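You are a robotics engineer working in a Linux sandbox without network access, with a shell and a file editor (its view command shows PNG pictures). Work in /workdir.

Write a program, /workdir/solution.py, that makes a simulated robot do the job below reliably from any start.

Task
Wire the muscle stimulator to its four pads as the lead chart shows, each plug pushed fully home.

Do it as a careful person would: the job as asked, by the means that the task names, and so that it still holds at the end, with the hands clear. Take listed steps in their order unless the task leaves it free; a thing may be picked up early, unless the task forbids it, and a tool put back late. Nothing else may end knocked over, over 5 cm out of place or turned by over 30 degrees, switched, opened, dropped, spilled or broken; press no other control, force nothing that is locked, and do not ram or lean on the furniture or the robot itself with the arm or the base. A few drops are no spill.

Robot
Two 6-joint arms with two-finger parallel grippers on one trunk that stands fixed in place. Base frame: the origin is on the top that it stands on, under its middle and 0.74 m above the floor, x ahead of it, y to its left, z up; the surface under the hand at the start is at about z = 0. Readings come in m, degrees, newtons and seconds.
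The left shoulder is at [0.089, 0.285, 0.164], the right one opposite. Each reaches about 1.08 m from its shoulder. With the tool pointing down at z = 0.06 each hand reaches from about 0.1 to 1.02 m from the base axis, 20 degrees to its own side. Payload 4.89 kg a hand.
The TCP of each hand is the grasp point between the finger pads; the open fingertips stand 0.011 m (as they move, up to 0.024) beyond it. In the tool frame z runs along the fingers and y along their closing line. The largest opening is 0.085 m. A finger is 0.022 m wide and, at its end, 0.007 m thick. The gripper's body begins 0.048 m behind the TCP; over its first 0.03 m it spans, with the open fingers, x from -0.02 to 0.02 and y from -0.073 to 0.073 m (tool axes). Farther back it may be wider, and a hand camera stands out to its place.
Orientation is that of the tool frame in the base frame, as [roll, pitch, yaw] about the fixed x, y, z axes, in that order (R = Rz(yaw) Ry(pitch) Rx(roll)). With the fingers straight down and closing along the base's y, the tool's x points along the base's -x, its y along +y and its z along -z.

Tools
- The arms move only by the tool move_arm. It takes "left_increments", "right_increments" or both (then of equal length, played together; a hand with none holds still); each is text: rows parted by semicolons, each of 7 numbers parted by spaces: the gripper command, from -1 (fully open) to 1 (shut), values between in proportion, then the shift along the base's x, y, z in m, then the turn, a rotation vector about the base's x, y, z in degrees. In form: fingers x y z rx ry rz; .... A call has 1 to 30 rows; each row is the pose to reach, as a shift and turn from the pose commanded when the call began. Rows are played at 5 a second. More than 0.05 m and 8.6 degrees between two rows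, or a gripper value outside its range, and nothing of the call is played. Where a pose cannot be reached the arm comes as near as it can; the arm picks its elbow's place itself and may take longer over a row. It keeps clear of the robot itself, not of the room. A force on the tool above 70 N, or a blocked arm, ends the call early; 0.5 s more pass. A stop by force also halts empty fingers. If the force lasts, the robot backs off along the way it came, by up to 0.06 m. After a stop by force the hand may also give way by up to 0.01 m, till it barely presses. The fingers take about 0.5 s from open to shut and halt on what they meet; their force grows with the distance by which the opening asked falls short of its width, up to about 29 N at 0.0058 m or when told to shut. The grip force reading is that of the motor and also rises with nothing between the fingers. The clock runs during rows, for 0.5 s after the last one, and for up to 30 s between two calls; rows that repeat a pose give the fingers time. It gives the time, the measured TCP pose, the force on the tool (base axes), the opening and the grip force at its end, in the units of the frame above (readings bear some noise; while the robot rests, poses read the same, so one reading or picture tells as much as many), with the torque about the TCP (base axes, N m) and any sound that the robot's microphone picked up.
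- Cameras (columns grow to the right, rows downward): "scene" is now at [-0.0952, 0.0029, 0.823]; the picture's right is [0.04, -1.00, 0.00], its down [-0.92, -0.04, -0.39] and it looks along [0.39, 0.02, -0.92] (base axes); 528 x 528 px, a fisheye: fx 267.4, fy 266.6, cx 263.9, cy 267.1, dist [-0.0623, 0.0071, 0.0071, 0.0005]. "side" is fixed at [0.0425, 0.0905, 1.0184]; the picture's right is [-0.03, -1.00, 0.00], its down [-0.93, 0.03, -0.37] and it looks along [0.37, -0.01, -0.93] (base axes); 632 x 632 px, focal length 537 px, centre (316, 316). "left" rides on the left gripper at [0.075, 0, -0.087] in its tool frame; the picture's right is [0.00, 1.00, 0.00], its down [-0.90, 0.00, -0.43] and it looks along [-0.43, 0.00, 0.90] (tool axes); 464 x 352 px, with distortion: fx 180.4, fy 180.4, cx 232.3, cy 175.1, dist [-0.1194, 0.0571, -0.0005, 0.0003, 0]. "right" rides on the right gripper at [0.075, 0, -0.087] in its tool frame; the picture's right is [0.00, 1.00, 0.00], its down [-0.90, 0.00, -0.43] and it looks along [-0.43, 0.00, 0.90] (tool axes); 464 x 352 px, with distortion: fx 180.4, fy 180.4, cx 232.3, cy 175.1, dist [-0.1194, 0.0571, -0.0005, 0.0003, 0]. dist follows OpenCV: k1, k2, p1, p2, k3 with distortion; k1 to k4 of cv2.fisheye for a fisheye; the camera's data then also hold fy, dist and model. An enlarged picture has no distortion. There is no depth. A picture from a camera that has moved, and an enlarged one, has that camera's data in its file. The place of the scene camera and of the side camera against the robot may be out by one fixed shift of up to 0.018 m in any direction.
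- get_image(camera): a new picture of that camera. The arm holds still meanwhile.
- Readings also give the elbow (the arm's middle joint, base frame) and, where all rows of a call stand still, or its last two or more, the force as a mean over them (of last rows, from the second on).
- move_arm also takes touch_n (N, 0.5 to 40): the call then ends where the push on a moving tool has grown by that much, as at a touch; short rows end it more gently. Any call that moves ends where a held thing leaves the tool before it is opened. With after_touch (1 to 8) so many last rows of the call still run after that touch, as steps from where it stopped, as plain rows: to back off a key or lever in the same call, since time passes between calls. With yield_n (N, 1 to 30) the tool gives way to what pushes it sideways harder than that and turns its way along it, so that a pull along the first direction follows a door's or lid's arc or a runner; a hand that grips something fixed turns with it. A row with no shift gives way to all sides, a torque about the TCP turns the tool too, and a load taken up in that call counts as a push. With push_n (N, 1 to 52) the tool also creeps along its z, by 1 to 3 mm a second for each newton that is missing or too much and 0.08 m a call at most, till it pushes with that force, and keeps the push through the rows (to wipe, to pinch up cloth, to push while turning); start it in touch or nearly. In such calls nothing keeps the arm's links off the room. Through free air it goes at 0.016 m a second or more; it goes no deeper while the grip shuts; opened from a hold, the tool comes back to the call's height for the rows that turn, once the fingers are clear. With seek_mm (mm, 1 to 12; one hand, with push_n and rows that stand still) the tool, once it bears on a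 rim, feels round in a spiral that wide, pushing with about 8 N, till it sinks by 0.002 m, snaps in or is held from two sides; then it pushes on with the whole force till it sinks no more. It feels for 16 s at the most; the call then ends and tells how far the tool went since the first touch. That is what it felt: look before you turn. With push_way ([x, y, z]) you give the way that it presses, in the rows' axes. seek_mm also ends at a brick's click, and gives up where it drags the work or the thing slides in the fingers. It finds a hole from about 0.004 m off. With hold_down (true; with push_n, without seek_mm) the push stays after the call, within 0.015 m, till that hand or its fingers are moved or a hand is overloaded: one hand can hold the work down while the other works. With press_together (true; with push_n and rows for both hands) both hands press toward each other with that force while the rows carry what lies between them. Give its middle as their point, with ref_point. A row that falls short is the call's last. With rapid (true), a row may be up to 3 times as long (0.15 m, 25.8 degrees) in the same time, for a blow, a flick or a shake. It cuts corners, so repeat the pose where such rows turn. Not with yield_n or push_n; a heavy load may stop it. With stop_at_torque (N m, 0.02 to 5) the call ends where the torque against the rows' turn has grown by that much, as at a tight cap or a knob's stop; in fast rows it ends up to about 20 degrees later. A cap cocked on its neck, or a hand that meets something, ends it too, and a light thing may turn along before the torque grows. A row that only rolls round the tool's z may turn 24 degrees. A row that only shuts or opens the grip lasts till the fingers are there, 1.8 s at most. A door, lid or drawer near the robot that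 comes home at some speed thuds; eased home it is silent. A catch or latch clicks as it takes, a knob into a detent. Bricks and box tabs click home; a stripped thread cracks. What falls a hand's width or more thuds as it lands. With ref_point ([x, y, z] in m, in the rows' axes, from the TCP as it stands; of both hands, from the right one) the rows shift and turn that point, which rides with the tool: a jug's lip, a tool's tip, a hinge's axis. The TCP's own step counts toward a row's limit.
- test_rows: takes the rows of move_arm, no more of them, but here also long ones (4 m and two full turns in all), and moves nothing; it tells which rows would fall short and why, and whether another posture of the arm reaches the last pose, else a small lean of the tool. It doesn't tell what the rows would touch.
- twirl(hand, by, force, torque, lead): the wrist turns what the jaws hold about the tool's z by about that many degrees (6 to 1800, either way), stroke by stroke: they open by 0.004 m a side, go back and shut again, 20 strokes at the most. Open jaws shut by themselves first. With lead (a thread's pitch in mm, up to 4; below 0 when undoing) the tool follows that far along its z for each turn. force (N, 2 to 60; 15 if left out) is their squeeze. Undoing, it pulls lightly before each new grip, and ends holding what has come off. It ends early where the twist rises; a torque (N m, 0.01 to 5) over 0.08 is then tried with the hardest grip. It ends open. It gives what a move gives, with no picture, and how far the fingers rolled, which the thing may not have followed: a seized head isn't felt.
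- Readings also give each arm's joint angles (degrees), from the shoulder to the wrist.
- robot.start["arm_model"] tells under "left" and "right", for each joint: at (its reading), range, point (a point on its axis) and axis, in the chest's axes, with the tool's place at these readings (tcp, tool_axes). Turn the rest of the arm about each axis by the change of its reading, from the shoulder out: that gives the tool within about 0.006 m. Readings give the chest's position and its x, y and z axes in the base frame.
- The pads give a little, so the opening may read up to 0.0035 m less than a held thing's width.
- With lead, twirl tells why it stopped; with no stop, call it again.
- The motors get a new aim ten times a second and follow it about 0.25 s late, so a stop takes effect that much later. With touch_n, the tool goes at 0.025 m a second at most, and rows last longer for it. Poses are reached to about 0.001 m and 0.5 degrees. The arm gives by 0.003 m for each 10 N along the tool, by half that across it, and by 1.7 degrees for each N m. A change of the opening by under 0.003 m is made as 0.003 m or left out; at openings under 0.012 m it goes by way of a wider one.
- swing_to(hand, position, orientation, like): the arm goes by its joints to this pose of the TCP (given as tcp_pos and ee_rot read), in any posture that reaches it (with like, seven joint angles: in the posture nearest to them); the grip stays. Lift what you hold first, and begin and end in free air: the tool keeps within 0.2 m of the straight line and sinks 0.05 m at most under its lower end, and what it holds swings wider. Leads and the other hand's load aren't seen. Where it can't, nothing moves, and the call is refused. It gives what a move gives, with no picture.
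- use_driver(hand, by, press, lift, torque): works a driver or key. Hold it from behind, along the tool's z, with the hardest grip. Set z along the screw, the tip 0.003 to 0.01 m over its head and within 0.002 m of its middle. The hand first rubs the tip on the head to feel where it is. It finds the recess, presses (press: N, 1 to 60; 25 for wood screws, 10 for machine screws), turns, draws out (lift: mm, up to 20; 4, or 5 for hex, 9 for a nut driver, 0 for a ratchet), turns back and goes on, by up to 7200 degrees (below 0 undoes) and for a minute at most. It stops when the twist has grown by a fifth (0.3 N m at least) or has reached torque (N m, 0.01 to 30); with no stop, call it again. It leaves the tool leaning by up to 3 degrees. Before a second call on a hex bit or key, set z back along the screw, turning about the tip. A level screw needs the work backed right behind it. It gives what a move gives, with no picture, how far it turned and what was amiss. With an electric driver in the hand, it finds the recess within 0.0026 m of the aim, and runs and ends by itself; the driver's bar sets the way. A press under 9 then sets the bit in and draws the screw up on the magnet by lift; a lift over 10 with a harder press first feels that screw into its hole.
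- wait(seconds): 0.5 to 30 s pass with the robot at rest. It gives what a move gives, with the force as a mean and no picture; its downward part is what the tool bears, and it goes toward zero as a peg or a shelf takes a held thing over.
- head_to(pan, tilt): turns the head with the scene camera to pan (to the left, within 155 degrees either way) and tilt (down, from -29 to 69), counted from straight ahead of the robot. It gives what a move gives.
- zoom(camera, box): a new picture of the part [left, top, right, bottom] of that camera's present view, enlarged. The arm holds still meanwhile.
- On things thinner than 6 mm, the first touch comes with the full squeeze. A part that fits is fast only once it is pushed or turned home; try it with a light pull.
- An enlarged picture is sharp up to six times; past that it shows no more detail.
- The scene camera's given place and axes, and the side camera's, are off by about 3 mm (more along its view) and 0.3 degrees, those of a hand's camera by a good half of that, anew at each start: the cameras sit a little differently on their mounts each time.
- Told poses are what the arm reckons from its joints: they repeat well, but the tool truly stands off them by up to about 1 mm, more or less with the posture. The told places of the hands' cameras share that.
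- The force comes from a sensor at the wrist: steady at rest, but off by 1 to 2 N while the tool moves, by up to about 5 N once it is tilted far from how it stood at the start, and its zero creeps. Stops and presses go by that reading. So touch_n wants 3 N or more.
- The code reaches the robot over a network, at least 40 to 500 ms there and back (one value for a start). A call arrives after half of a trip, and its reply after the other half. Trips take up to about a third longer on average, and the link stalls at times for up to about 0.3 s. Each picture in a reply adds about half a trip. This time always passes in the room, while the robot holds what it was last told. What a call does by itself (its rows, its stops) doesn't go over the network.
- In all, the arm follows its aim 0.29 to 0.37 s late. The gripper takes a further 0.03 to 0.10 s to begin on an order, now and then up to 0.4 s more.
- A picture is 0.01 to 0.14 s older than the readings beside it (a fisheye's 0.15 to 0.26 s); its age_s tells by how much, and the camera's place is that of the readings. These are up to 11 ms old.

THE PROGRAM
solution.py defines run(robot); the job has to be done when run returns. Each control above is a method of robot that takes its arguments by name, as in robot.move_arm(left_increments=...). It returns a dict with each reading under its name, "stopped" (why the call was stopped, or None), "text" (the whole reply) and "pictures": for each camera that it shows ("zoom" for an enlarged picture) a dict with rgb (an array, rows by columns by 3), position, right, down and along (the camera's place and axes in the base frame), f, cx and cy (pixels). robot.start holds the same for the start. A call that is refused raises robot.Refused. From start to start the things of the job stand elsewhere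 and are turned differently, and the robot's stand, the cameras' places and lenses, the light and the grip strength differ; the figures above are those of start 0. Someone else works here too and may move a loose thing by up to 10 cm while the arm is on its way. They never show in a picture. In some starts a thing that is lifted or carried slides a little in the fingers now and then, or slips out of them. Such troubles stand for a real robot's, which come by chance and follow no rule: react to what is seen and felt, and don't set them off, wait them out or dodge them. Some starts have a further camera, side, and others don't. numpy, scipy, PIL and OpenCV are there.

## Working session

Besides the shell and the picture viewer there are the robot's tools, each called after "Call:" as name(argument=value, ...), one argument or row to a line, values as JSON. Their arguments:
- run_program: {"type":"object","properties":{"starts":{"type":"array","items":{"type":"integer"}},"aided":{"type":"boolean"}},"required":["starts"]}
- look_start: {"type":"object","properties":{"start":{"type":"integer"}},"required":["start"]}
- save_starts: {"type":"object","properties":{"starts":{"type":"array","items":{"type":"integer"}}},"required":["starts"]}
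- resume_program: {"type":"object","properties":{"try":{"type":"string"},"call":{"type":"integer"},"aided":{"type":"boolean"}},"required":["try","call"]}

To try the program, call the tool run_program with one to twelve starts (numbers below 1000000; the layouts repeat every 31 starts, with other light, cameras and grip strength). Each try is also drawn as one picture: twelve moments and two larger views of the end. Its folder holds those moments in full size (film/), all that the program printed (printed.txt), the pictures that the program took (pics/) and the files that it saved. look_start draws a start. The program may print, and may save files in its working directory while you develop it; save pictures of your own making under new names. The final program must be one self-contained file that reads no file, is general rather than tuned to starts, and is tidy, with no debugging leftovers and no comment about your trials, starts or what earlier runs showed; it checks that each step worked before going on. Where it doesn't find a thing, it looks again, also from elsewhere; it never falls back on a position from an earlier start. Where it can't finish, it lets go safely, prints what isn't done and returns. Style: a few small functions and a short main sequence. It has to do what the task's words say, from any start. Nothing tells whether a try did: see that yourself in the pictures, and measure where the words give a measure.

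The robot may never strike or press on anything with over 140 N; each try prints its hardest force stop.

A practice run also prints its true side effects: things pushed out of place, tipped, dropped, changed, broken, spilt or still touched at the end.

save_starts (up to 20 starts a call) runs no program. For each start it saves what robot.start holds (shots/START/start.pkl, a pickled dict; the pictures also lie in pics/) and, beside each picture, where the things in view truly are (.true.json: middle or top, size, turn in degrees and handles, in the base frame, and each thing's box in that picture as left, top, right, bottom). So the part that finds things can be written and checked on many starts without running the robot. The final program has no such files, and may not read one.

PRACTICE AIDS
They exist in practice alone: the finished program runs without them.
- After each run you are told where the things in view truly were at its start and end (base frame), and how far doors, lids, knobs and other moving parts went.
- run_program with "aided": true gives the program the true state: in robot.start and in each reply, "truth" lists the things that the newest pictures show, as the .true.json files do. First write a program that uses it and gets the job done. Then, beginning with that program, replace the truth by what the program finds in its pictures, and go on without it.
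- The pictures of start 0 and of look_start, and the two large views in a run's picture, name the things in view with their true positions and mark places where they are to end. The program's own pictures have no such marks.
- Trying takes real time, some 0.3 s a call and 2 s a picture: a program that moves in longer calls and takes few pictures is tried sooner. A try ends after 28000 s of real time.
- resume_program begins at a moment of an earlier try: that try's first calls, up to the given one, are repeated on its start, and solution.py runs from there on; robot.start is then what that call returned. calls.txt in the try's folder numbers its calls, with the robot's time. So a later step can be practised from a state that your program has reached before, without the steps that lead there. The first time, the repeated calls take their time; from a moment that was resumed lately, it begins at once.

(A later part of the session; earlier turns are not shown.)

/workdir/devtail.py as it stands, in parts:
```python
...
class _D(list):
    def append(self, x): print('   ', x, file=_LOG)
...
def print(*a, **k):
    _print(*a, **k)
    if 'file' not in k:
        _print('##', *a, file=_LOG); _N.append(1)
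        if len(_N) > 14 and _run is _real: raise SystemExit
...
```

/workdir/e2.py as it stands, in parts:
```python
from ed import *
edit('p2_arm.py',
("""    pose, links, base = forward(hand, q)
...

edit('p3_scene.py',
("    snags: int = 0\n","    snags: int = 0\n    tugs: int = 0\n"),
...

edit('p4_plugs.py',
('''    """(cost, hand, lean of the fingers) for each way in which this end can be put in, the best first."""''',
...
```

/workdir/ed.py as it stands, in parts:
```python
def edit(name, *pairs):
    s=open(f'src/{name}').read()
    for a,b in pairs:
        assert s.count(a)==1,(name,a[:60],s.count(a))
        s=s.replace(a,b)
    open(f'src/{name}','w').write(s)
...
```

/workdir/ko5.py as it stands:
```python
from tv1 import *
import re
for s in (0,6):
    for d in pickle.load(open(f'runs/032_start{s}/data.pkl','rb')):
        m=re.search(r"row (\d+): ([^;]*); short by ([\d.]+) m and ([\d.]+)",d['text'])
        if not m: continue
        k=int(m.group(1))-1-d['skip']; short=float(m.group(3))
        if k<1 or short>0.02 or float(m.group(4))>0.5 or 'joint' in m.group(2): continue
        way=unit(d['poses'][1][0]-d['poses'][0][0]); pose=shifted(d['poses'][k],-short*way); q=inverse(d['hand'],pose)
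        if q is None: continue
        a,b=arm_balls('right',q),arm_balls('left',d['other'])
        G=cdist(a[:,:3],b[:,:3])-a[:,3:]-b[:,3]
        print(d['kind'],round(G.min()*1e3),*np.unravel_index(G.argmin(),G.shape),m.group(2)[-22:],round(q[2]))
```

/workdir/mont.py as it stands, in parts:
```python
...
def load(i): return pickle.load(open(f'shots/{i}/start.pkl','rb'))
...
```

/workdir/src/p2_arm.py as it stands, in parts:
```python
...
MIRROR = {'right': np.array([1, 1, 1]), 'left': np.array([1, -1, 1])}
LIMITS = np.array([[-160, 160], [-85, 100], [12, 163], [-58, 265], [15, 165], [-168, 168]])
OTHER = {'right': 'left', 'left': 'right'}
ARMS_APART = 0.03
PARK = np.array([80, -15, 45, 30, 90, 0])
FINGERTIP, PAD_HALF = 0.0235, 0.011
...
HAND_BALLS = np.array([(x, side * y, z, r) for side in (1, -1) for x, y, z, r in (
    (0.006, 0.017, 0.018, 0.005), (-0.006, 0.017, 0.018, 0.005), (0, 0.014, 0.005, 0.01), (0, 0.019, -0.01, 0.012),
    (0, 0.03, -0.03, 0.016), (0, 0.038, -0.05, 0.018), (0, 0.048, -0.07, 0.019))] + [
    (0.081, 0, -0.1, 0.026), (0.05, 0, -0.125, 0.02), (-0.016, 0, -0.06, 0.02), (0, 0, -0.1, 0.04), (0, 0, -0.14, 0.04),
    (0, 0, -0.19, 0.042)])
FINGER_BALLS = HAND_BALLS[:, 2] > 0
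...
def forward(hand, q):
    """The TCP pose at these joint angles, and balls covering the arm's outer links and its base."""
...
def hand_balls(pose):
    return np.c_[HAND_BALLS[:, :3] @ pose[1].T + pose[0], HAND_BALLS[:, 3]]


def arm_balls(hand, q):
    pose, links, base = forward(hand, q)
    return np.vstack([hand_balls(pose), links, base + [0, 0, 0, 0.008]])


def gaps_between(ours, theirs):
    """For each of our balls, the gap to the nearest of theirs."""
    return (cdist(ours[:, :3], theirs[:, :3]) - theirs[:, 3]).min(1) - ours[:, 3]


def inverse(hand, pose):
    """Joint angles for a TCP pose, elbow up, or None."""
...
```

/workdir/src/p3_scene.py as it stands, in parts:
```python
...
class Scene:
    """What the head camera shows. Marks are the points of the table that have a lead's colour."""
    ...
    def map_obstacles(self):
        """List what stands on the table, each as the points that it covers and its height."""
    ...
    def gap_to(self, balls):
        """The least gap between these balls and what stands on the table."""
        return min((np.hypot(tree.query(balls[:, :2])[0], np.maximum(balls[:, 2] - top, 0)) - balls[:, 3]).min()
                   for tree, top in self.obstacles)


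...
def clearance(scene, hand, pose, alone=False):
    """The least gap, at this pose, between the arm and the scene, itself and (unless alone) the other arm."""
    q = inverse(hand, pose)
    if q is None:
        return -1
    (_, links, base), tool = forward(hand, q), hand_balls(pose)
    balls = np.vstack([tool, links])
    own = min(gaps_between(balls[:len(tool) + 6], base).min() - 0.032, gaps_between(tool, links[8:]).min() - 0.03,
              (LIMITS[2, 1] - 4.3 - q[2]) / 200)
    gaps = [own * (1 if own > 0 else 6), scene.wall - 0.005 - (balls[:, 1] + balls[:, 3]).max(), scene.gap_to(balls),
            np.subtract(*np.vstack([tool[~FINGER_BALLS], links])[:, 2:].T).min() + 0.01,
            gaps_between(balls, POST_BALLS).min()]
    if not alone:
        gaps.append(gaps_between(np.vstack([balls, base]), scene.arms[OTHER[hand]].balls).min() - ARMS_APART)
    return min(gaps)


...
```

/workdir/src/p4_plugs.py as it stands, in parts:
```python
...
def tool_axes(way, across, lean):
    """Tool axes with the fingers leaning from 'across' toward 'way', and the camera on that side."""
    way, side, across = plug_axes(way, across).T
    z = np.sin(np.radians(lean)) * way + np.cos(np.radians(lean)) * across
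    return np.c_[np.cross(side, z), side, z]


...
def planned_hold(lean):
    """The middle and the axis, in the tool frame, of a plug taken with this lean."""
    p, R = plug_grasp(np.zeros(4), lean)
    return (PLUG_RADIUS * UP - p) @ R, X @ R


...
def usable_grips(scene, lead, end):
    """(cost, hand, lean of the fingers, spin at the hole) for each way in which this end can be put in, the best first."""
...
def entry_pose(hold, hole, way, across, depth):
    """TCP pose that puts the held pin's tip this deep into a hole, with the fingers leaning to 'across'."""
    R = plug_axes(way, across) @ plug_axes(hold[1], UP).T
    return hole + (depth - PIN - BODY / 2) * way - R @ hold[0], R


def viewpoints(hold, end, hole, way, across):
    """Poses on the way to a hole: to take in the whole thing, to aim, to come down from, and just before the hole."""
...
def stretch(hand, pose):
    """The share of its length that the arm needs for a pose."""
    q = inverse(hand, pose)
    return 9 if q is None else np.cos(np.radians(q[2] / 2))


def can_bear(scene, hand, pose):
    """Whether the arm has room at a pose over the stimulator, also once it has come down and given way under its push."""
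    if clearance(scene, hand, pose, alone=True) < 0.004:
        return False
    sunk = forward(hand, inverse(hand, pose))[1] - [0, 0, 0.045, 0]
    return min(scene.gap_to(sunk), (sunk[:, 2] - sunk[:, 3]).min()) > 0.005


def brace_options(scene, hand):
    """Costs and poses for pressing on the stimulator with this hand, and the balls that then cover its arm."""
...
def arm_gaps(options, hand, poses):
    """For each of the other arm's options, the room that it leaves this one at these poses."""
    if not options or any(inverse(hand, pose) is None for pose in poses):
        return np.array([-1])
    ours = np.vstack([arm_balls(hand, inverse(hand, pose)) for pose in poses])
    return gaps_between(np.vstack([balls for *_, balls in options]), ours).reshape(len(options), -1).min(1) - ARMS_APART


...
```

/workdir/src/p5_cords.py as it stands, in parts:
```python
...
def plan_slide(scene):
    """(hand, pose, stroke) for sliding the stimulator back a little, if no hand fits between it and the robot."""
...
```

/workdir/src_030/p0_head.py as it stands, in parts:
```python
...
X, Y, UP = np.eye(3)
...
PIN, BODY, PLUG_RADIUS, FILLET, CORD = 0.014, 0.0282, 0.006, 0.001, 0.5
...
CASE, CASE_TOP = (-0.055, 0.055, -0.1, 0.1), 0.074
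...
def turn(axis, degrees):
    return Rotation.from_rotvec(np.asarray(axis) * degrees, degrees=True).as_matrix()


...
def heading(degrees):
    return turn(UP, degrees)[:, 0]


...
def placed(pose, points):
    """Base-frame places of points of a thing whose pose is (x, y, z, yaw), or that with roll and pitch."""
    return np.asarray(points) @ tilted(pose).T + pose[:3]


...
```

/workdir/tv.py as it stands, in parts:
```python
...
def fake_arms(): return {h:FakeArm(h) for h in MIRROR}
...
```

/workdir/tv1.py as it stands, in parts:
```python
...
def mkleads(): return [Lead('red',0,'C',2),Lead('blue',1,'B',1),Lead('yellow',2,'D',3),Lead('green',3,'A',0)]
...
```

View /workdir/v/m.png

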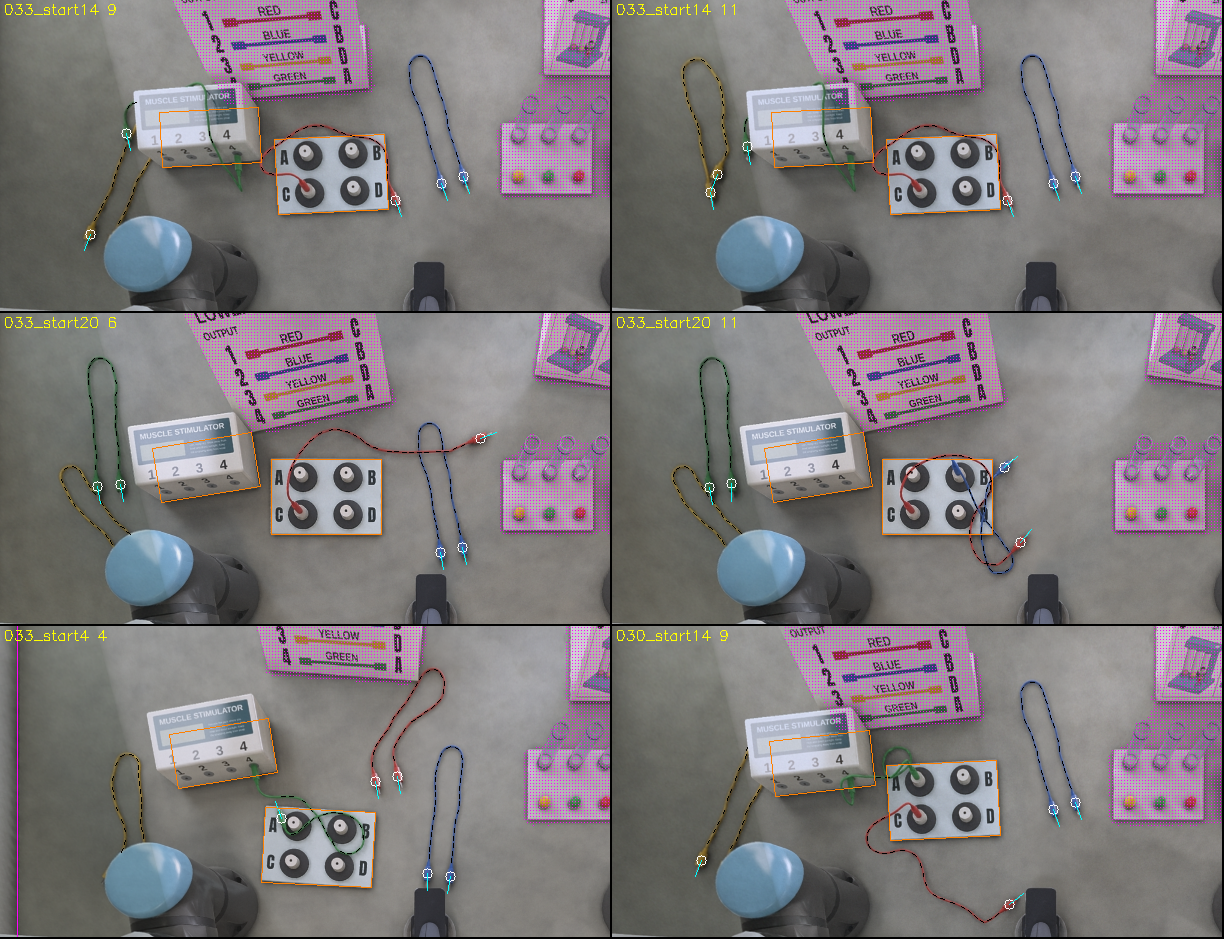

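```bash
cd /workdir && cp -r src src_033 && cat > e3.py <<'E'
from ed import *
edit('p2_arm.py',
("ARMS_APART = 0.03\n", ""),
("""    return np.vstack([hand_balls(pose), links, base + [0, 0, 0, 0.008]])
""","""    return np.vstack([hand_balls(pose), links, base + [0, 0, 0, 0.003]])


def strictly(gap):
    \"\"\"A gap that the robot itself keeps, where falling short counts for much more.\"\"\"
    return np.minimum(gap, 6 * gap)


def arms_apart(ours, theirs):
    \"\"\"The room between one arm's balls and each set of the other's; the hands may come closer than the links.\"\"\"
    gaps = cdist(theirs.reshape(-1, 4)[:, :3], ours[:, :3]).reshape(-1, len(ours), len(ours)) - theirs[..., 3:] - ours[:, 3]
    gaps[:, :len(HAND_BALLS), :len(HAND_BALLS)] += 0.016
    return strictly(gaps.min((1, 2)) - 0.028)
"""))
edit('p3_scene.py',
("    gaps = [own * (1 if own > 0 else 6), scene","    gaps = [strictly(own), scene"),
("gaps.append(gaps_between(np.vstack([balls, base]), scene.arms[OTHER[hand]].balls).min() - ARMS_APART)",
 "gaps.append(arms_apart(np.vstack([balls, base]), scene.arms[OTHER[hand]].balls)[0])"))
edit('p4_plugs.py',
('''    """For each of the other arm's options, the room that it leaves this one at these poses."""''',
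 '''    """For each of the other arm's options, the room that it leaves this one at these poses, also as it bears down."""'''),
("""    ours = np.vstack([arm_balls(hand, inverse(hand, pose)) for pose in poses])
    return gaps_between(np.vstack([balls for *_, balls in options]), ours).reshape(len(options), -1).min(1) - ARMS_APART
""","""    theirs = np.array([balls for *_, balls in options])
    return np.min([arms_apart(arm_balls(hand, inverse(hand, pose)) + [0, 0, sunk, 0], theirs)
                   for pose in poses for sunk in (0, 0.025)], 0)
"""))
E
python e3.py && cat > st.py <<'E'
# offline helpers: layouts -> scenes
from tv1 import *
import pickle, copy
LAY=pickle.load(open('lay.pkl','rb'))
def layout(i,slide=True,seated={}):
    d=copy.deepcopy(LAY[i]); leads=mkleads()
    sc=Scene(d['eye'],fake_arms(),leads,d['poses'],None,d['wall'],d['clutter'],d['marks'],d['cords'],d['plugs']); sc.first=copy.copy(sc); sc.first.poses=copy.deepcopy(sc.poses); sc.map_obstacles()
    if slide and (ch:=plan_slide(sc)): sc.poses['output'][:3]+=ch[2]*heading(sc.poses['output'][3])
    seat(sc,seated); return sc
def seat(sc,seated):
    for l in sc.leads: l.seated={e:None for e in seated.get(l.colour,())}; l.gaps={e:0 for e in l.seated}
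    sc.map_obstacles()
E
cat > st1.py <<'E'
from st import *
for i in map(int,sys.argv[1:]):
    sc=layout(i); print('layout',i,sc.poses['pad'][[0,1,3]].round(2).tolist(),sc.poses['output'][[0,1,3]].round(3).tolist(),flush=True)
    for l in sc.leads:
        row=[]
        for name,seated in (('none',{}),('all',{m.colour:('pad','output') for m in sc.leads if m is not l}|{l.colour:('pad',)})):
            seat(sc,seated)
            try: g=usable_grips(sc,l,'output'); row.append(' '.join(f'{h[0]}{le}:{c*1e3:.0f}' for c,h,le,s in g))
            except Trouble: row.append('NONE')
        print('  ',l.output+1,' | '.join(row),flush=True)
E
(time python st1.py 20 14 19 5 6 11 7 0 > /tmp/a.txt) 2>&1 | grep real & python st1.py 1 2 3 4 8 9 10 17 > /tmp/b.txt; wait; cat /tmp/a.txt /tmp/b.txt
```

```text
real	1m40.920s
layout 20 [0.25, 0.21, 0.0] [0.314, 0.449, 6.0]
   1 l-20:8 l-12:8 l-5:13 | l-20:8 l-12:8 l-5:15
   2 l-20:12 | NONE
   3 r7:11 r-12:12 r-20:13 l7:15 | r-12:12 r-20:13
   4 l7:5 r7:6 l16:8 r-12:10 r-5:11 r-20:11 r16:16 | r-12:10 r-5:11 r-20:11 l7:13
layout 14 [0.27, 0.2, 3.0] [0.334, 0.442, 3.0]
   1 l-5:4 l-12:6 l-20:7 l7:13 | l-5:4 l-12:6 l-20:7 l7:13
   2 l-20:9 l-12:11 r-20:13 | l-20:9 l-12:11 r-20:13
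   3 l-12:8 l-20:9 r-5:11 r-20:12 r-12:12 l7:15 | l-12:8 l-20:9 r-5:11 r-20:12 r-12:12
   4 r-5:6 r-12:6 r-20:8 r7:10 r16:12 l16:14 | r-5:6 r-12:6 r-20:8 r16:12 r7:12 l16:14
layout 19 [0.23, 0.1, -9.0] [0.339, 0.352, 0.0]
   1 l-12:8 l-20:9 r-5:9 r7:10 r-12:12 | l-12:8 l-20:9 r-5:9 r-12:12
   2 r7:2 l7:5 l-12:8 r-5:9 l-20:9 r-20:9 r-12:9 l16:12 r16:14 | r7:5 l-12:8 r-5:9 l-20:9 r-20:9 r-12:9
   3 r7:2 l7:2 r16:4 r-5:5 l16:5 r-12:8 l-5:9 r-20:9 l-12:9 l-20:11 | r7:3 r16:4 r-5:5 r-12:8 l-5:9 r-20:9 l7:9 l-12:9 l-20:11
   4 r7:1 l7:1 r16:2 l16:3 l-5:4 r-5:4 l-12:6 r-12:6 r-20:7 l-20:8 | r7:1 l7:1 r16:2 l16:3 l-5:4 r-5:4 l-12:6 r-12:6 r-20:7 l-20:8
layout 5 [0.23, 0.16, 6.0] [0.345, 0.402, 3.0]
   1 l-12:6 l-20:7 l-5:15 | l-12:6 l-20:7 l-5:15
   2 r7:6 l-12:8 l-20:9 r-12:11 r-20:12 l7:15 | l-12:8 l-20:9 r7:11 r-12:11 r-20:12
   3 r7:2 l7:6 r-5:8 l16:9 l-12:9 r-12:9 l-20:11 r16:11 r-20:11 | r7:6 r-5:8 l-12:9 r-12:9 l-20:11 r-20:11
   4 r7:1 l7:2 r-5:4 l16:5 r16:6 r-12:8 r-20:9 | r7:1 l7:2 r-5:4 l16:7 r16:7 r-12:8 r-20:9
layout 6 [0.25, 0.26, 3.0] [0.335, 0.49, -3.0]
   1 l16:3 l7:8 l-12:8 l-20:9 l-5:11 | l16:3 l7:8 l-12:8 l-20:9 l-5:11
   2 l16:8 l-12:8 l-20:9 l7:10 | l-12:8 l-20:9 l7:10
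   3 l-20:9 l-12:9 | l-20:9 l-12:9
   4 r-20:8 r-12:9 r-5:16 | r-20:8 r-12:9 r-5:17
layout 11 [0.26, 0.16, -3.0] [0.36, 0.396, 0.0]
   1 l-5:4 l-12:6 l-20:7 r-5:11 r7:12 | l-5:4 l-12:6 l-20:7 r-5:11
   2 r7:4 l-12:8 r-5:9 l-20:9 r-12:10 l-5:10 r-20:12 | l-12:8 r-5:9 l-20:9 r7:10 r-12:10 l-5:10 r-20:12
   3 r7:2 l7:5 l-5:5 r-5:6 r16:8 l-12:8 r-12:8 l16:9 l-20:9 r-20:11 | l-5:5 r7:6 r-5:6 l-12:8 r-12:8 l-20:9 r16:10 r-20:11
   4 r7:1 l7:2 r16:3 r-5:4 l16:5 l-5:5 r-12:6 r-20:7 l-12:11 | r7:1 l7:2 r16:3 r-5:4 l16:5 l-5:5 r-12:6 r-20:7 l-12:11
layout 7 [0.23, 0.15, -3.0] [0.36, 0.396, 0.0]
   1 l-5:4 l-12:6 l-20:7 r-5:10 r7:12 r-12:12 r-20:13 | l-5:4 l-12:6 l-20:7 r-5:10 r-12:12 r-20:13
   2 r7:4 l-12:8 r-5:8 l-20:9 r-12:10 l-5:10 r-20:12 | l-12:8 r-5:8 l-20:9 r7:10 r-12:10 l-5:10 r-20:12
   3 r7:2 l7:5 l-5:5 r-5:6 r16:8 l-12:8 r-12:8 l16:9 l-20:9 r-20:11 | r7:3 l-5:5 r-5:6 l-12:8 r-12:8 l-20:9 r16:10 r-20:11
   4 r7:1 l7:2 r16:3 l-5:4 r-5:4 l16:5 l-12:6 r-12:6 r-20:7 l-20:8 | r7:1 l7:2 r16:3 l-5:4 r-5:4 l16:5 l-12:6 r-12:6 r-20:7 l-20:8
layout 0 [0.2, 0.09, -3.0] [0.378, 0.202, 6.0]
   1 r7:0 l7:0 r16:1 l16:2 r-5:5 l-5:6 l-12:6 l-20:7 r-12:8 r-20:9 | r7:0 l7:0 r16:1 l16:2 r-5:5 l-5:6 l-12:6 l-20:7 r-12:8 r-20:9
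   2 l7:0 r7:0 r16:1 l16:1 l-5:5 r-5:5 l-12:8 r-12:8 l-20:9 r-20:9 | l7:0 r7:0 r16:1 l16:1 l-5:5 r-5:5 l-12:8 r-12:8 l-20:9 r-20:9
   3 l7:0 r7:0 l16:1 r16:1 l-5:5 r-5:5 l-12:8 r-12:8 l-20:9 r-20:9 | l7:0 r7:0 l16:1 r16:1 l-5:5 r-5:5 l-12:8 r-12:8 l-20:9 r-20:9
   4 l7:0 r7:0 l16:1 r16:1 l-5:4 r-5:4 r-12:6 r-20:7 l-12:8 l-20:9 | l7:0 r7:0 l16:1 r16:1 l-5:4 r-5:4 r-12:6 r-20:7 l-12:8 l-20:9
layout 1 [0.33, 0.16, 6.0] [0.37, 0.424, 9.0]
   1 l-5:4 l-12:6 r7:6 l-20:7 r-5:9 r-12:12 r16:17 | l-5:4 l-12:6 l-20:7 r-5:9 r-12:12
   2 r7:3 l-5:6 r16:7 l-12:8 r-5:9 l-20:9 l7:10 r-12:12 r-20:13 | l-5:6 l-12:8 r-5:9 l-20:9 r7:10 r-12:12 r-20:13
   3 r7:2 r16:3 l-5:5 l7:5 l16:7 r-5:7 l-12:8 r-12:9 l-20:11 r-20:12 | r7:3 l-5:5 r16:7 r-5:7 l-12:8 r-12:9 l-20:11 r-20:12
   4 r7:0 r16:2 l7:3 l16:3 r-5:4 r-12:6 r-20:8 l-5:9 | r7:0 r16:2 l7:3 l16:3 r-5:4 r-12:6 r-20:8 l-5:9
layout 2 [0.3, 0.26, 6.0] [0.356, 0.498, -3.0]
   1 l7:0 l16:1 l-5:4 l-12:6 l-20:7 | l7:0 l16:1 l-5:4 l-12:6 l-20:7
   2 l7:1 l16:4 l-5:5 l-12:8 l-20:9 r-12:13 | l7:1 l-5:5 l-12:8 l-20:9 l16:10 r-12:13
   3 l7:6 l-5:7 l-12:8 l-20:9 r-12:12 r-20:13 | l-5:7 l-12:8 l-20:9 r-12:12 r-20:13
   4 r-5:5 r-12:6 r-20:9 l-5:10 l-12:12 r7:15 | r-5:5 r-12:6 r-20:9 l-5:12 l-12:12 r7:15
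layout 3 [0.18, 0.06, 18.0] [0.392, 0.2, -6.0]
   1 r7:0 l7:1 r16:1 l16:3 l-5:4 r-5:5 l-12:6 l-20:7 r-12:8 r-20:13 | r7:0 r16:1 l7:3 l-5:4 r-5:5 l-12:6 l16:7 l-20:7 r-12:8 r-20:13
   2 r7:0 l7:0 r16:1 l16:1 r-5:5 l-5:7 r-12:8 r-20:9 l-12:11 l-20:12 | r7:0 l7:0 r16:1 l16:1 r-5:5 l-5:7 r-12:8 r-20:9 l-12:11 l-20:12
   3 l7:0 r7:0 l16:1 r16:1 r-5:5 l-5:6 r-12:8 r-20:9 l-12:9 l-20:11 | l7:0 r7:0 l16:1 r16:1 r-5:5 l-5:6 r-12:8 r-20:9 l-12:9 l-20:11
   4 l7:0 r7:0 l16:1 r16:1 l-5:4 r-5:4 l-12:6 r-12:6 r-20:7 l-20:9 | l7:0 r7:0 l16:1 r16:1 l-5:4 r-5:4 l-12:6 r-12:6 r-20:7 l-20:9
layout 4 [0.18, 0.22, -3.0] [0.372, 0.418, 9.0]
   1 l-5:4 r7:5 l-12:6 l-20:7 r-5:9 r-12:12 r16:14 | l-5:4 l-12:6 l-20:7 r-5:9 r-12:12
   2 r7:3 l-5:5 r16:6 r-5:7 l-12:8 l-20:9 l7:10 r-12:11 r-20:13 | l-5:5 r7:6 r-5:7 l-12:8 l-20:9 r-12:11 r-20:13
   3 r7:2 r16:3 l-5:5 l7:5 l16:6 r-5:7 l-12:9 r-12:9 l-20:11 r-20:12 | r7:2 l-5:5 r16:6 r-5:7 l-12:9 r-12:9 l7:10 l-20:11 r-20:12
   4 r7:0 r16:2 l7:3 l16:3 r-5:4 r-12:6 r-20:7 l-5:7 l-12:11 | r7:0 r16:2 l7:3 l16:3 r-5:4 r-12:6 r-20:7 l-5:7 l-12:11
layout 8 [0.35, 0.16, 0.0] [0.392, 0.41, 3.0]
   1 l7:1 l-5:4 r7:5 l-12:6 l-20:7 r-5:8 l16:9 r-12:12 r16:15 | l7:1 l-5:4 l-12:6 l-20:7 r-5:8 l16:9 r7:10 r-12:12
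   2 r7:3 l-5:5 r16:6 l7:8 l-12:8 r-5:8 l-20:9 r-12:11 r-20:13 | l-5:5 r7:7 l7:8 l-12:8 r-5:8 l-20:9 r-12:11 r-20:13
   3 r7:1 r16:3 l7:4 l-5:5 r-5:6 l16:7 l-12:8 l-20:9 r-12:9 r-20:12 | r7:3 l-5:5 r16:6 r-5:6 l-12:8 l-20:9 r-12:9 r-20:12
   4 r7:0 r16:2 l7:3 l16:4 r-5:4 r-12:6 l-5:7 r-20:7 l-12:11 | r7:0 r16:2 l7:3 l16:4 r-5:4 r-12:6 r-20:7 l-5:7 l-12:11
layout 9 [0.27, -0.03, -6.0] [0.356, 0.224, 6.0]
   1 r7:0 l7:1 r16:1 l16:2 r-5:5 l-5:7 l-12:8 l-20:8 r-12:8 r-20:9 | r7:0 l7:1 r16:1 l16:3 r-5:5 l-5:7 l-12:8 l-20:8 r-12:8 r-20:9
   2 r7:0 l7:0 r16:1 l16:1 l-5:5 r-5:5 l-12:8 r-12:8 r-20:9 l-20:11 | r7:0 l7:0 r16:1 l16:1 l-5:5 r-5:5 l-12:8 r-12:8 r-20:9 l-20:11
   3 l7:0 r7:0 l16:1 r16:1 l-5:5 r-5:5 l-12:8 r-12:8 l-20:9 r-20:9 | l7:0 r7:0 l16:1 r16:1 l-5:5 r-5:5 l-12:8 r-12:8 l-20:9 r-20:9
   4 l7:0 r7:0 l16:1 r16:1 l-5:4 r-5:4 r-12:6 r-20:7 l-12:8 l-20:9 | l7:0 r7:0 l16:1 r16:1 l-5:4 r-5:4 r-12:6 r-20:7 l-12:8 l-20:9
layout 10 [0.21, -0.01, 0.0] [0.378, 0.194, -6.0]
   1 r7:0 l7:1 r16:1 l16:2 l-5:4 r-5:5 l-12:6 l-20:7 r-12:8 | r7:0 r16:1 l7:3 l16:3 l-5:4 r-5:5 l-12:6 l-20:7 r-12:8
   2 r7:0 l7:0 r16:1 l16:1 r-5:5 l-5:7 r-12:8 r-20:9 l-12:11 l-20:12 | r7:0 l7:0 r16:1 l16:1 r-5:5 l-5:7 r-12:8 r-20:9 l-12:11 l-20:12
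   3 l7:0 r7:0 l16:1 r16:1 l-5:5 r-5:5 l-12:8 r-12:8 r-20:9 l-20:11 | l7:0 r7:0 l16:1 r16:1 l-5:5 r-5:5 l-12:8 r-12:8 r-20:9 l-20:11
   4 l7:0 r7:0 l16:1 r16:1 l-5:4 r-5:4 r-12:6 l-12:7 r-20:7 l-20:9 | l7:0 r7:0 l16:1 r16:1 l-5:5 r-5:5 l-12:7 r-12:7 r-20:7 l-20:9
layout 17 [0.3, 0.21, 3.0] [0.398, 0.466, 21.0]
   1 r7:2 l-5:4 r16:5 l-12:6 l-20:7 l7:9 r-5:11 | l-5:4 l-12:6 r7:7 l-20:7 l7:10 r-5:11
   2 r7:2 r16:3 l-5:5 l-12:8 r-5:9 l7:9 l-20:11 l16:14 | r7:5 l-5:5 r16:7 l-12:8 r-5:9 l-20:11
   3 r7:1 r16:3 l-5:6 r-5:8 l-12:11 l16:12 l-20:12 r-12:12 | r7:1 r16:4 l-5:6 r-5:8 l-12:11 l-20:12 r-12:12
   4 r7:0 r16:1 r-5:4 l16:6 r-12:6 r-20:8 l-5:9 l-12:12 l7:12 | r7:0 r16:1 r-5:4 r-12:6 r-20:8 l-5:9 l-12:12 l7:14
```

```bash
cd /workdir && cat > st2.py <<'E'
from st import *
def parts(sc,hand,pose):
    q=inverse(hand,pose)
    if q is None: return np.full(6,-99)
    (_, links, base), tool = forward(hand, q), hand_balls(pose); balls = np.vstack([tool, links])
    return np.array([gaps_between(balls[:len(tool) + 6], base).min() - 0.032, gaps_between(tool, links[8:]).min() - 0.03,(LIMITS[2, 1] - 4.3 - q[2]) / 200, sc.gap_to(balls), np.subtract(*np.vstack([tool[~FINGER_BALLS], links])[:, 2:].T).min() + 0.01,(0.985-stretch(hand,pose))/3])*1e3
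i,k=int(sys.argv[1]),int(sys.argv[2]); sc=layout(i); l=sc.leads[k-1]
if len(sys.argv)>3: seat(sc,{m.colour:('pad','output') for m in sc.leads if m is not l}|{l.colour:('pad',)})
hole,way=sc.hole(l,'output')
for hand in MIRROR:
  for lean in (7,-12,-20):
    hold=planned_hold(lean)
    for a in range(-55,56,11):
        ac=turn(way,a)@-UP; poses=[*viewpoints(hold,'output',hole,way,ac),entry_pose(hold,hole,way,ac,PIN)]
        P=np.array([parts(sc,hand,p) for p in poses])
        if P[-1].min()>-12: print(hand,lean,a,P.min(0).round().astype(int).tolist(),P.argmin(0).tolist(),'last2',P[-2:].min(0).round().astype(int).tolist(),'brace',round(arm_gaps(brace_options(sc,OTHER[hand]),hand,poses[-2:]).max()*1e3))
E
python st2.py 20 2
```

```text
right 7 0 [-99, -99, -99, -99, -99, -99] [0, 0, 0, 0, 0, 0] last2 [645, 139, 633, 9, 63, 5] brace -174
right 7 11 [597, 143, 536, 9, 59, 14] [3, 0, 3, 4, 3, 0] last2 [597, 144, 536, 9, 59, 25] brace -276
right 7 22 [553, 142, 471, 9, 54, 38] [3, 3, 3, 4, 3, 1] last2 [553, 142, 471, 9, 54, 43] brace -305
right 7 33 [510, 136, 422, 9, 48, 54] [0, 3, 0, 4, 3, 1] last2 [515, 136, 424, 9, 48, 59] brace -272
right 7 44 [463, 126, 369, 10, 42, 67] [0, 3, 0, 4, 3, 1] last2 [480, 126, 393, 10, 42, 70] brace -220
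right 7 55 [430, 114, 334, 6, 33, 76] [0, 3, 0, 4, 3, 1] last2 [457, 114, 377, 6, 33, 76] brace -63
right -12 11 [620, 145, 578, 0, 59, 1] [3, 0, 3, 4, 3, 0] last2 [620, 151, 578, 0, 59, 14] brace -131
right -12 22 [575, 153, 502, -2, 54, 27] [3, 3, 3, 4, 3, 0] last2 [575, 153, 502, -2, 54, 33] brace -75
right -20 11 [-99, -99, -99, -99, -99, -99] [0, 0, 0, 0, 0, 0] last2 [632, 152, 601, 0, 59, 9] brace -34
right -20 22 [587, 155, 521, -5, 54, 21] [3, 0, 3, 4, 3, 0] last2 [587, 156, 521, -5, 54, 28] brace -14
left -12 -55 [-13, 29, 67, -7, 34, 173] [2, 2, 3, 4, 3, 0] last2 [7, 47, 67, -7, 34, 222] brace 6
left -12 -44 [-20, 24, 50, -6, 42, 179] [2, 2, 3, 4, 3, 0] last2 [-5, 42, 50, -6, 42, 231] brace 8
left -12 -33 [-23, 22, 35, -7, 48, 185] [2, 2, 3, 4, 3, 0] last2 [-16, 38, 35, -7, 48, 240] brace 12
left -12 -22 [-26, 23, 21, -2, 54, 190] [2, 2, 3, 4, 3, 0] last2 [-22, 39, 21, -2, 54, 248] brace 11
left -12 -11 [-24, 29, 9, 0, 59, 196] [2, 2, 3, 4, 3, 0] last2 [-19, 45, 9, 0, 59, 255] brace -213
left -12 0 [-14, 45, -1, 3, 63, 201] [2, 2, 3, 4, 3, 0] last2 [-6, 60, -1, 3, 63, 261] brace -205
left -12 11 [-13, 68, -9, 0, 59, 204] [3, 2, 3, 4, 3, 0] last2 [-13, 72, -9, 0, 59, 265] brace 14
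left -12 22 [-99, -99, -99, -99, -99, -99] [0, 0, 0, 0, 0, 0] last2 [-16, 79, -13, -2, 54, 266] brace 12
left -12 44 [7, 100, 0, -12, 42, 201] [3, 3, 3, 4, 3, 0] last2 [7, 100, 0, -12, 42, 259] brace -138
left -12 55 [30, 108, 15, -23, 34, 196] [3, 0, 3, 0, 3, 0] last2 [30, 114, 15, -11, 34, 250] brace -66
left -20 -44 [-5, 36, 62, -9, 42, 173] [2, 2, 3, 4, 3, 0] last2 [10, 52, 62, -9, 42, 223] brace 17
left -20 -33 [-7, 35, 48, -9, 49, 179] [2, 2, 3, 4, 3, 0] last2 [1, 50, 48, -9, 49, 232] brace 9
left -20 -22 [-7, 37, 34, -5, 54, 184] [2, 2, 3, 4, 3, 0] last2 [-2, 53, 34, -5, 54, 239] brace -2
left -20 -11 [-4, 45, 23, 0, 59, 189] [2, 2, 3, 4, 3, 0] last2 [1, 60, 23, 0, 59, 245] brace -35
left -20 0 [6, 59, 14, 3, 64, 193] [2, 2, 3, 4, 3, 0] last2 [13, 74, 14, 3, 64, 250] brace 4
left -20 11 [13, 78, 8, 0, 59, 195] [3, 2, 3, 4, 3, 0] last2 [13, 86, 8, 0, 59, 253] brace 18
```

```bash
cd /workdir && python st2.py 20 2 all | grep -E "left -20|left -12 (0|11|-11) |right 7"; grep -n "def \|import" ko5.py | head; cat /tmp/c.py
```

```text
right 7 0 [-99, -99, -99, -99, -99, -99] [0, 0, 0, 0, 0, 0] last2 [645, 139, 633, 9, 63, 5] brace -174
right 7 11 [597, 143, 536, 9, 59, 14] [3, 0, 3, 4, 3, 0] last2 [597, 144, 536, 9, 59, 25] brace -276
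right 7 22 [553, 142, 471, 5, 54, 38] [3, 3, 3, 4, 3, 1] last2 [553, 142, 471, 5, 54, 43] brace -305
right 7 33 [510, 136, 422, -2, 48, 54] [0, 3, 0, 4, 3, 1] last2 [515, 136, 424, -2, 48, 59] brace -272
right 7 44 [463, 126, 369, -7, 42, 67] [0, 3, 0, 4, 3, 1] last2 [480, 126, 393, -7, 42, 70] brace -220
left -12 -11 [-24, 29, 9, 0, 59, 196] [2, 2, 3, 4, 3, 0] last2 [-19, 45, 9, 0, 59, 255] brace -268
left -12 0 [-14, 45, -1, 3, 63, 201] [2, 2, 3, 4, 3, 0] last2 [-6, 60, -1, 3, 63, 261] brace -205
left -12 11 [-13, 68, -9, 0, 59, 204] [3, 2, 3, 4, 3, 0] last2 [-13, 72, -9, 0, 59, 265] brace -133
left -20 -44 [-5, 36, 62, -9, 42, 173] [2, 2, 3, 4, 3, 0] last2 [10, 52, 62, -9, 42, 223] brace 17
left -20 -33 [-7, 35, 48, -9, 49, 179] [2, 2, 3, 4, 3, 0] last2 [1, 50, 48, -9, 49, 232] brace 9
left -20 -22 [-7, 37, 34, -5, 54, 184] [2, 2, 3, 4, 3, 0] last2 [-2, 53, 34, -5, 54, 239] brace -2
left -20 -11 [-4, 45, 23, 0, 59, 189] [2, 2, 3, 4, 3, 0] last2 [1, 60, 23, 0, 59, 245] brace -79
left -20 0 [6, 59, 14, 3, 64, 193] [2, 2, 3, 4, 3, 0] last2 [13, 74, 14, 3, 64, 250] brace -121
left -20 11 [13, 78, 8, 0, 59, 195] [3, 2, 3, 4, 3, 0] last2 [13, 86, 8, 0, 59, 253] brace -112
1:from tv1 import *
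2:import re
import sys; sys.path.insert(0,'/workdir')
from tv1 import *
def rp(p,e): return np.array(p),Rotation.from_euler('xyz',e,degrees=True).as_matrix()
def selfgaps(hand,pose,other=None):
    q=inverse(hand,pose); (_,links,base),tool=forward(hand,q),hand_balls(pose); balls=np.vstack([tool,links])
    out={}
    for name,a,b in (('tool-base',tool,base),('wrist-base',links[:6],base),('fore-base',links[6:14],base),('tool-fore',tool,links[8:14]),('tool-upper',tool,links[14:]),('wrist-upper',links[:6],links[17:]),('post',balls,POST_BALLS))+((('other',np.vstack([balls,base]),other),) if other is not None else ()):
        D=cdist(a[:,:3],b[:,:3])-a[:,3:]-b[:,3]; out[name]=(round(D.min()*1e3),*map(int,np.unravel_index(D.argmin(),D.shape)))
    return q.round().tolist(),out
if __name__=='__main__':
  print(selfgaps('left',rp([0.2243,0.4803,0.0991],[175,10,-6])))
  print(selfgaps('left',rp([0.2243,0.4803,0.058],[175,10,-6])))
  L=arm_balls('left',inverse('left',rp([0.2944,0.7497,0.0284],[180,0,106])))
  print(selfgaps('right',rp([0.3173,0.3874,0.1867],[-130,0,-6]),L))
  print(selfgaps('right',rp([0.3173,0.3874,0.115],[-130,0,-6]),L))
  print(selfgaps('left',rp([0.2498,0.473,0.1162],[125,3,0])))
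  print(selfgaps('left',rp([0.2498,0.473,0.048],[125,3,0])))
  print(selfgaps('left',rp([0.24,0.473,0.1162],[125,3,0])))
```

```bash
cd /workdir && cat > st3.py <<'E'
from st import *
def fine(scene,hand):
    found=[]
    for u, v, side, lean, yaw in product((0.0,0.025,0.042),(-0.088,-0.06,0,0.06,0.088), range(-135, 136, 15), (15, 35, 55, 68,76), (-90, 0, 90, 180)):
        R = turn(heading(side + 90), lean) @ tool_axes(heading(yaw), -UP, 0)
        pose = placed(scene.poses['output'], [u, v, CASE_TOP + 0.02]) - FINGERTIP * R[:, 2], R
        if stretch(hand, pose) < 0.985 and can_bear(scene, hand, pose): found.append(((u,v,side,lean,yaw,round(stretch(hand,pose),2)), pose, arm_balls(hand, inverse(hand, pose))))
    return found
for i,k,hand,lean,a in ((20,2,'left',-20,0),(20,2,'right',7,22),(14,2,'right',7,22),(6,3,'right',7,22)):
    sc=layout(i); l=sc.leads[k-1]; seat(sc,{m.colour:('pad','output') for m in sc.leads if m is not l}|{l.colour:('pad',)})
    hole,way=sc.hole(l,'output'); hold=planned_hold(lean); ac=turn(way,a)@-UP; poses=[viewpoints(hold,'output',hole,way,ac)[-1],entry_pose(hold,hole,way,ac,PIN)]
    F=fine(sc,OTHER[hand]); g=arm_gaps(F,hand,poses); print(i,k,hand,lean,a,len(F))
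    for j in np.argsort(-g)[:6]:
        o=arm_balls(hand,inverse(hand,poses[-1])); D=cdist(o[:,:3],F[j][2][:,:3])-o[:,3:]-F[j][2][:,3]; D[:20,:20]+=0.016
        print('   ',F[j][0],round(g[j]*1e3),np.unravel_index(D.argmin(),D.shape))
E
time python st3.py
```

```text
20 2 left -20 0 147
    (0.025, -0.088, -120, 55, 90, np.float64(0.67)) 7 (np.int64(51), np.int64(13))
    (0.025, -0.088, -120, 55, -90, np.float64(0.67)) 7 (np.int64(51), np.int64(6))
    (0.0, -0.088, -105, 55, -90, np.float64(0.65)) -8 (np.int64(51), np.int64(6))
    (0.0, -0.088, -105, 55, 90, np.float64(0.65)) -8 (np.int64(51), np.int64(13))
    (0.025, -0.088, -135, 35, -90, np.float64(0.75)) -17 (np.int64(41), np.int64(21))
    (0.025, -0.088, -135, 35, 0, np.float64(0.75)) -17 (np.int64(41), np.int64(21))
20 2 right 7 22 1822
    (0.042, 0.06, -75, 35, 0, np.float64(0.31)) -282 (np.int64(20), np.int64(23))
    (0.042, 0.06, -75, 35, 90, np.float64(0.31)) -282 (np.int64(20), np.int64(23))
    (0.042, 0.06, -75, 35, 180, np.float64(0.31)) -282 (np.int64(20), np.int64(23))
    (0.0, -0.06, 0, 15, 90, np.float64(0.36)) -293 (np.int64(22), np.int64(42))
    (0.0, -0.06, 0, 15, 180, np.float64(0.36)) -293 (np.int64(22), np.int64(42))
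    (0.0, -0.06, 0, 15, -90, np.float64(0.36)) -293 (np.int64(22), np.int64(42))
14 2 right 7 22 1606
    (0.0, -0.088, -30, 15, 180, np.float64(0.38)) -137 (np.int64(20), np.int64(14))
    (0.0, -0.088, -15, 15, 180, np.float64(0.38)) -141 (np.int64(20), np.int64(14))
    (0.0, -0.088, 0, 15, 180, np.float64(0.38)) -145 (np.int64(20), np.int64(14))
    (0.0, -0.06, -15, 15, 180, np.float64(0.37)) -163 (np.int64(14), np.int64(4))
    (0.0, -0.06, -30, 15, 180, np.float64(0.37)) -168 (np.int64(20), np.int64(14))
    (0.0, 0, -60, 35, 180, np.float64(0.37)) -175 (np.int64(19), np.int64(14))
6 3 right 7 22 1772
    (0.0, -0.06, -60, 35, 180, np.float64(0.37)) -150 (np.int64(14), np.int64(4))
    (0.025, -0.088, -45, 15, 180, np.float64(0.37)) -181 (np.int64(14), np.int64(4))
    (0.025, -0.088, -60, 15, 180, np.float64(0.35)) -207 (np.int64(20), np.int64(23))
    (0.0, -0.088, -30, 15, 180, np.float64(0.36)) -208 (np.int64(14), np.int64(4))
    (0.0, -0.088, -60, 35, 90, np.float64(0.39)) -214 (np.int64(25), np.int64(19))
    (0.0, -0.088, -60, 35, -90, np.float64(0.39)) -214 (np.int64(25), np.int64(19))
real	0m21.806s
user	0m21.540s
sys	0m0.326s
```

```bash
cd /workdir && cat > st4.py <<'E'
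from st import *
for y in map(float,sys.argv[1:]):
  for x in (0.315,0.33):
    for yaw in (-20,-8,6,20):
        sc=layout(20,False); dy=y-sc.poses['output'][1]; sc.clutter=sc.clutter+[0.03,dy]; sc.wall+=dy; sc.poses['pad'][1]+=dy; sc.poses['output'][[0,1,3]]=x,y,yaw; row=[]
        for l in sc.leads:
            seat(sc,{m.colour:('pad','output') for m in sc.leads if m is not l}|{l.colour:('pad',)})
            try: g=usable_grips(sc,l,'output'); row.append(' '.join(f'{h[0]}{le}:{c*1e3:.0f}' for c,h,le,s in g[:3]))
            except Trouble: row.append('NONE')
        print(x,y,yaw,' | '.join(row),flush=True)
E
python st4.py 0.41 0.445 > /tmp/a.txt & python st4.py 0.48 0.51 > /tmp/b.txt; wait; cat /tmp/a.txt /tmp/b.txt; python - <<'E'
import json,glob
for i in range(21):
    for f in glob.glob(f'/workdir/shots/{i}/pics/*scene*.true.json'):
        T=json.load(open(f)); T=T if isinstance(T,list) else T.get('things',T)
        print(i,[(t['name'][:6],t['centre'][:2],t['size'][:2],t['yaw']) for t in T if t['name'] in('lead chart','muscle stimulator')])
E
```

```text
0.315 0.41 -20 l7:2 l16:4 l-5:4 | l-20:9 l-12:11 l-5:11 | l-20:11 r-20:12 | l-20:7 r-20:9 l-12:11
0.315 0.41 -8 l-5:4 l-12:6 l-20:7 | l-20:9 | l-20:10 r-12:12 r-20:13 | l-5:5 l-12:6 l7:7
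0.315 0.41 6 l-20:12 | l-20:10 r-20:12 | r-5:9 l-20:9 r7:10 | l7:4 l-5:4 r-5:4
0.315 0.41 20 NONE | l-5:11 r-12:12 | r7:8 r-5:9 r16:10 | l7:1 r7:1 r16:2
0.33 0.41 -20 l7:1 l16:3 l-5:4 | l-5:8 l-20:9 l-12:9 | l-20:9 r-20:10 | r-12:8 r-20:8 l-20:8
0.33 0.41 -8 l-5:4 l7:5 l-12:6 | l-20:9 l-12:11 r-20:12 | l-12:8 l-20:9 r-20:9 | l-5:5 r-5:6 l7:6
0.33 0.41 6 l-20:9 | l-20:9 l-12:9 r-5:11 | l-12:8 r-5:8 r7:9 | l7:2 r7:4 r-5:4
0.33 0.41 20 NONE | r7:8 r-5:9 l-20:11 | r7:3 r16:7 r-5:8 | r7:0 l16:2 r16:2
0.315 0.445 -20 l7:0 l16:2 l-5:4 | l-5:7 l-20:9 l-12:9 | l-20:11 | r-20:13 l-20:15
0.315 0.445 -8 l7:2 l-5:4 l16:6 | l-20:9 l-12:12 | l-20:11 | l-5:8 l-12:9 r-20:11
0.315 0.445 6 l-12:6 l-20:7 l-5:11 | l-20:11 | l-20:9 l-12:11 r-12:12 | r-5:4 r-12:6 r-20:7
0.315 0.445 20 NONE | NONE | r7:10 l-20:11 r-5:11 | r7:1 r-5:5 r16:8
0.33 0.445 -20 l7:0 l16:2 l-5:4 | l-5:6 l7:7 l-12:8 | l-20:9 l-12:11 l-5:11 | r-20:8 l-20:13
0.33 0.445 -8 l7:2 l-5:4 l16:5 | l-5:9 l-20:9 l-12:9 | l-20:9 r-20:13 | r-12:7 r-20:7 l-5:8
0.33 0.445 6 l-12:6 l-20:7 l-5:7 | l-20:9 r-20:13 | l-20:9 l-12:10 r-5:11 | r-5:5 r-12:7 l7:8
0.33 0.445 20 l-20:10 | l-20:10 r-12:12 | r7:7 r-5:9 r-12:11 | r7:1 r-5:6 r16:8
0.315 0.48 -20 l16:3 l7:8 l-12:9 | l16:7 l-12:8 l7:8 | l-12:12 l-20:12 | NONE
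0.315 0.48 -8 l7:1 l16:3 l-5:7 | l-5:8 l-20:9 l-12:9 | l-20:11 | r-20:13 r-12:16
0.315 0.48 6 l-5:4 l7:6 l-12:6 | l-20:9 | l-20:9 | r-5:4 r-12:6 r-20:8
0.315 0.48 20 l-20:11 | l-20:9 | l-20:9 r7:10 r-5:11 | r7:3 r-5:5 r-12:9
0.33 0.48 -20 l16:1 l7:4 l-5:6 | l16:4 l7:4 l-5:7 | l-5:8 l-20:9 l-12:9 | NONE
0.33 0.48 -8 l7:0 l16:2 l-5:4 | l-5:7 l-12:8 l7:8 | l-20:9 l-12:11 | r-20:7 r-12:10 l-12:17
0.33 0.48 6 l7:4 l-5:9 l-20:9 | l-20:9 l-12:9 | l-20:9 r-20:13 | r-5:6 r-12:7 r-20:10
0.33 0.48 20 l-20:11 | l-20:11 | r7:10 r-5:11 r-12:12 | r7:4 r-5:7 r-12:10
0.315 0.51 -20 l-20:8 l-12:8 l-5:16 | l-12:8 l-20:12 | l-12:11 | NONE
0.315 0.51 -8 l16:7 l-20:10 | l-20:10 l-12:10 l16:11 | l-20:9 l-12:11 | NONE
0.315 0.51 6 l16:5 l-20:11 | l-20:11 | l-20:13 | r-12:6 r-20:8 r-5:8
0.315 0.51 20 l-20:11 l-5:13 | l-20:9 | l-20:9 | r-5:5 r-12:9 r7:9
0.33 0.51 -20 l-12:8 l-20:9 | l-20:9 l-12:9 | l-20:9 l-12:10 | NONE
0.33 0.51 -8 l16:3 l7:7 l-12:8 | l16:7 l7:7 l-12:8 | l-5:9 l-20:9 l-12:9 | r-20:11 r-12:19
0.33 0.51 6 l16:4 l7:9 l-20:10 | l-12:9 l-20:9 | l-20:9 | r-5:7 r-12:7 r-20:10
0.33 0.51 20 l-20:9 l-12:10 | l-20:11 | r-5:11 r-12:12 | r7:7 r-5:10
0 [('lead c', [0.585, -0.091], [0.3, 0.128], -85.0), ('muscle', [0.37, 0.195], [0.2, 0.11], -82.0)]
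1 [('lead c', [0.548, 0.214], [0.3, 0.128], -82.0), ('muscle', [0.368, 0.42], [0.2, 0.11], -80.0)]
2 [('muscle', [0.346, 0.495], [0.2, 0.11], -92.0), ('lead c', [0.529, 0.222], [0.3, 0.128], -88.0)]
3 [('lead c', [0.622, 0.042], [0.3, 0.128], -86.0), ('muscle', [0.382, 0.198], [0.2, 0.11], -96.0)]
4 [('lead c', [0.586, 0.17], [0.3, 0.128], -94.0), ('muscle', [0.366, 0.416], [0.2, 0.11], -80.0)]
5 [('lead c', [0.499, 0.282], [0.3, 0.128], -108.0)]
6 [('lead c', [0.491, 0.314], [0.3, 0.128], -83.0)]
7 [('lead c', [0.575, 0.093], [0.3, 0.128], -89.0)]
8 [('lead c', [0.612, 0.179], [0.3, 0.128], -84.0)]
9 [('lead c', [0.62, -0.047], [0.3, 0.128], -88.0), ('muscle', [0.353, 0.219], [0.2, 0.11], -85.0)]
10 [('lead c', [0.578, 0.022], [0.3, 0.128], -72.0), ('muscle', [0.371, 0.191], [0.2, 0.11], -96.0)]
11 [('lead c', [0.575, 0.189], [0.3, 0.128], -85.0), ('muscle', [0.336, 0.394], [0.2, 0.11], -89.0)]
12 [('lead c', [0.594, 0.167], [0.3, 0.128], -90.0)]
13 [('muscle', [0.361, 0.46], [0.2, 0.11], -87.0), ('lead c', [0.61, 0.289], [0.3, 0.128], -92.0)]
14 [('lead c', [0.487, 0.278], [0.3, 0.128], -83.0), ('muscle', [0.332, 0.441], [0.2, 0.11], -88.0)]
15 [('muscle', [0.362, 0.405], [0.2, 0.11], -86.0), ('lead c', [0.598, 0.264], [0.3, 0.128], -86.0)]
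16 [('lead c', [0.505, 0.253], [0.3, 0.128], -102.0), ('muscle', [0.328, 0.389], [0.2, 0.11], -94.0)]
17 [('lead c', [0.615, 0.263], [0.3, 0.128], -94.0)]
18 [('lead c', [0.587, 0.203], [0.3, 0.128], -101.0)]
19 [('lead c', [0.546, 0.176], [0.3, 0.128], -101.0), ('muscle', [0.306, 0.354], [0.2, 0.11], -90.0)]
20 [('lead c', [0.473, 0.238], [0.3, 0.128], -78.0)]
```

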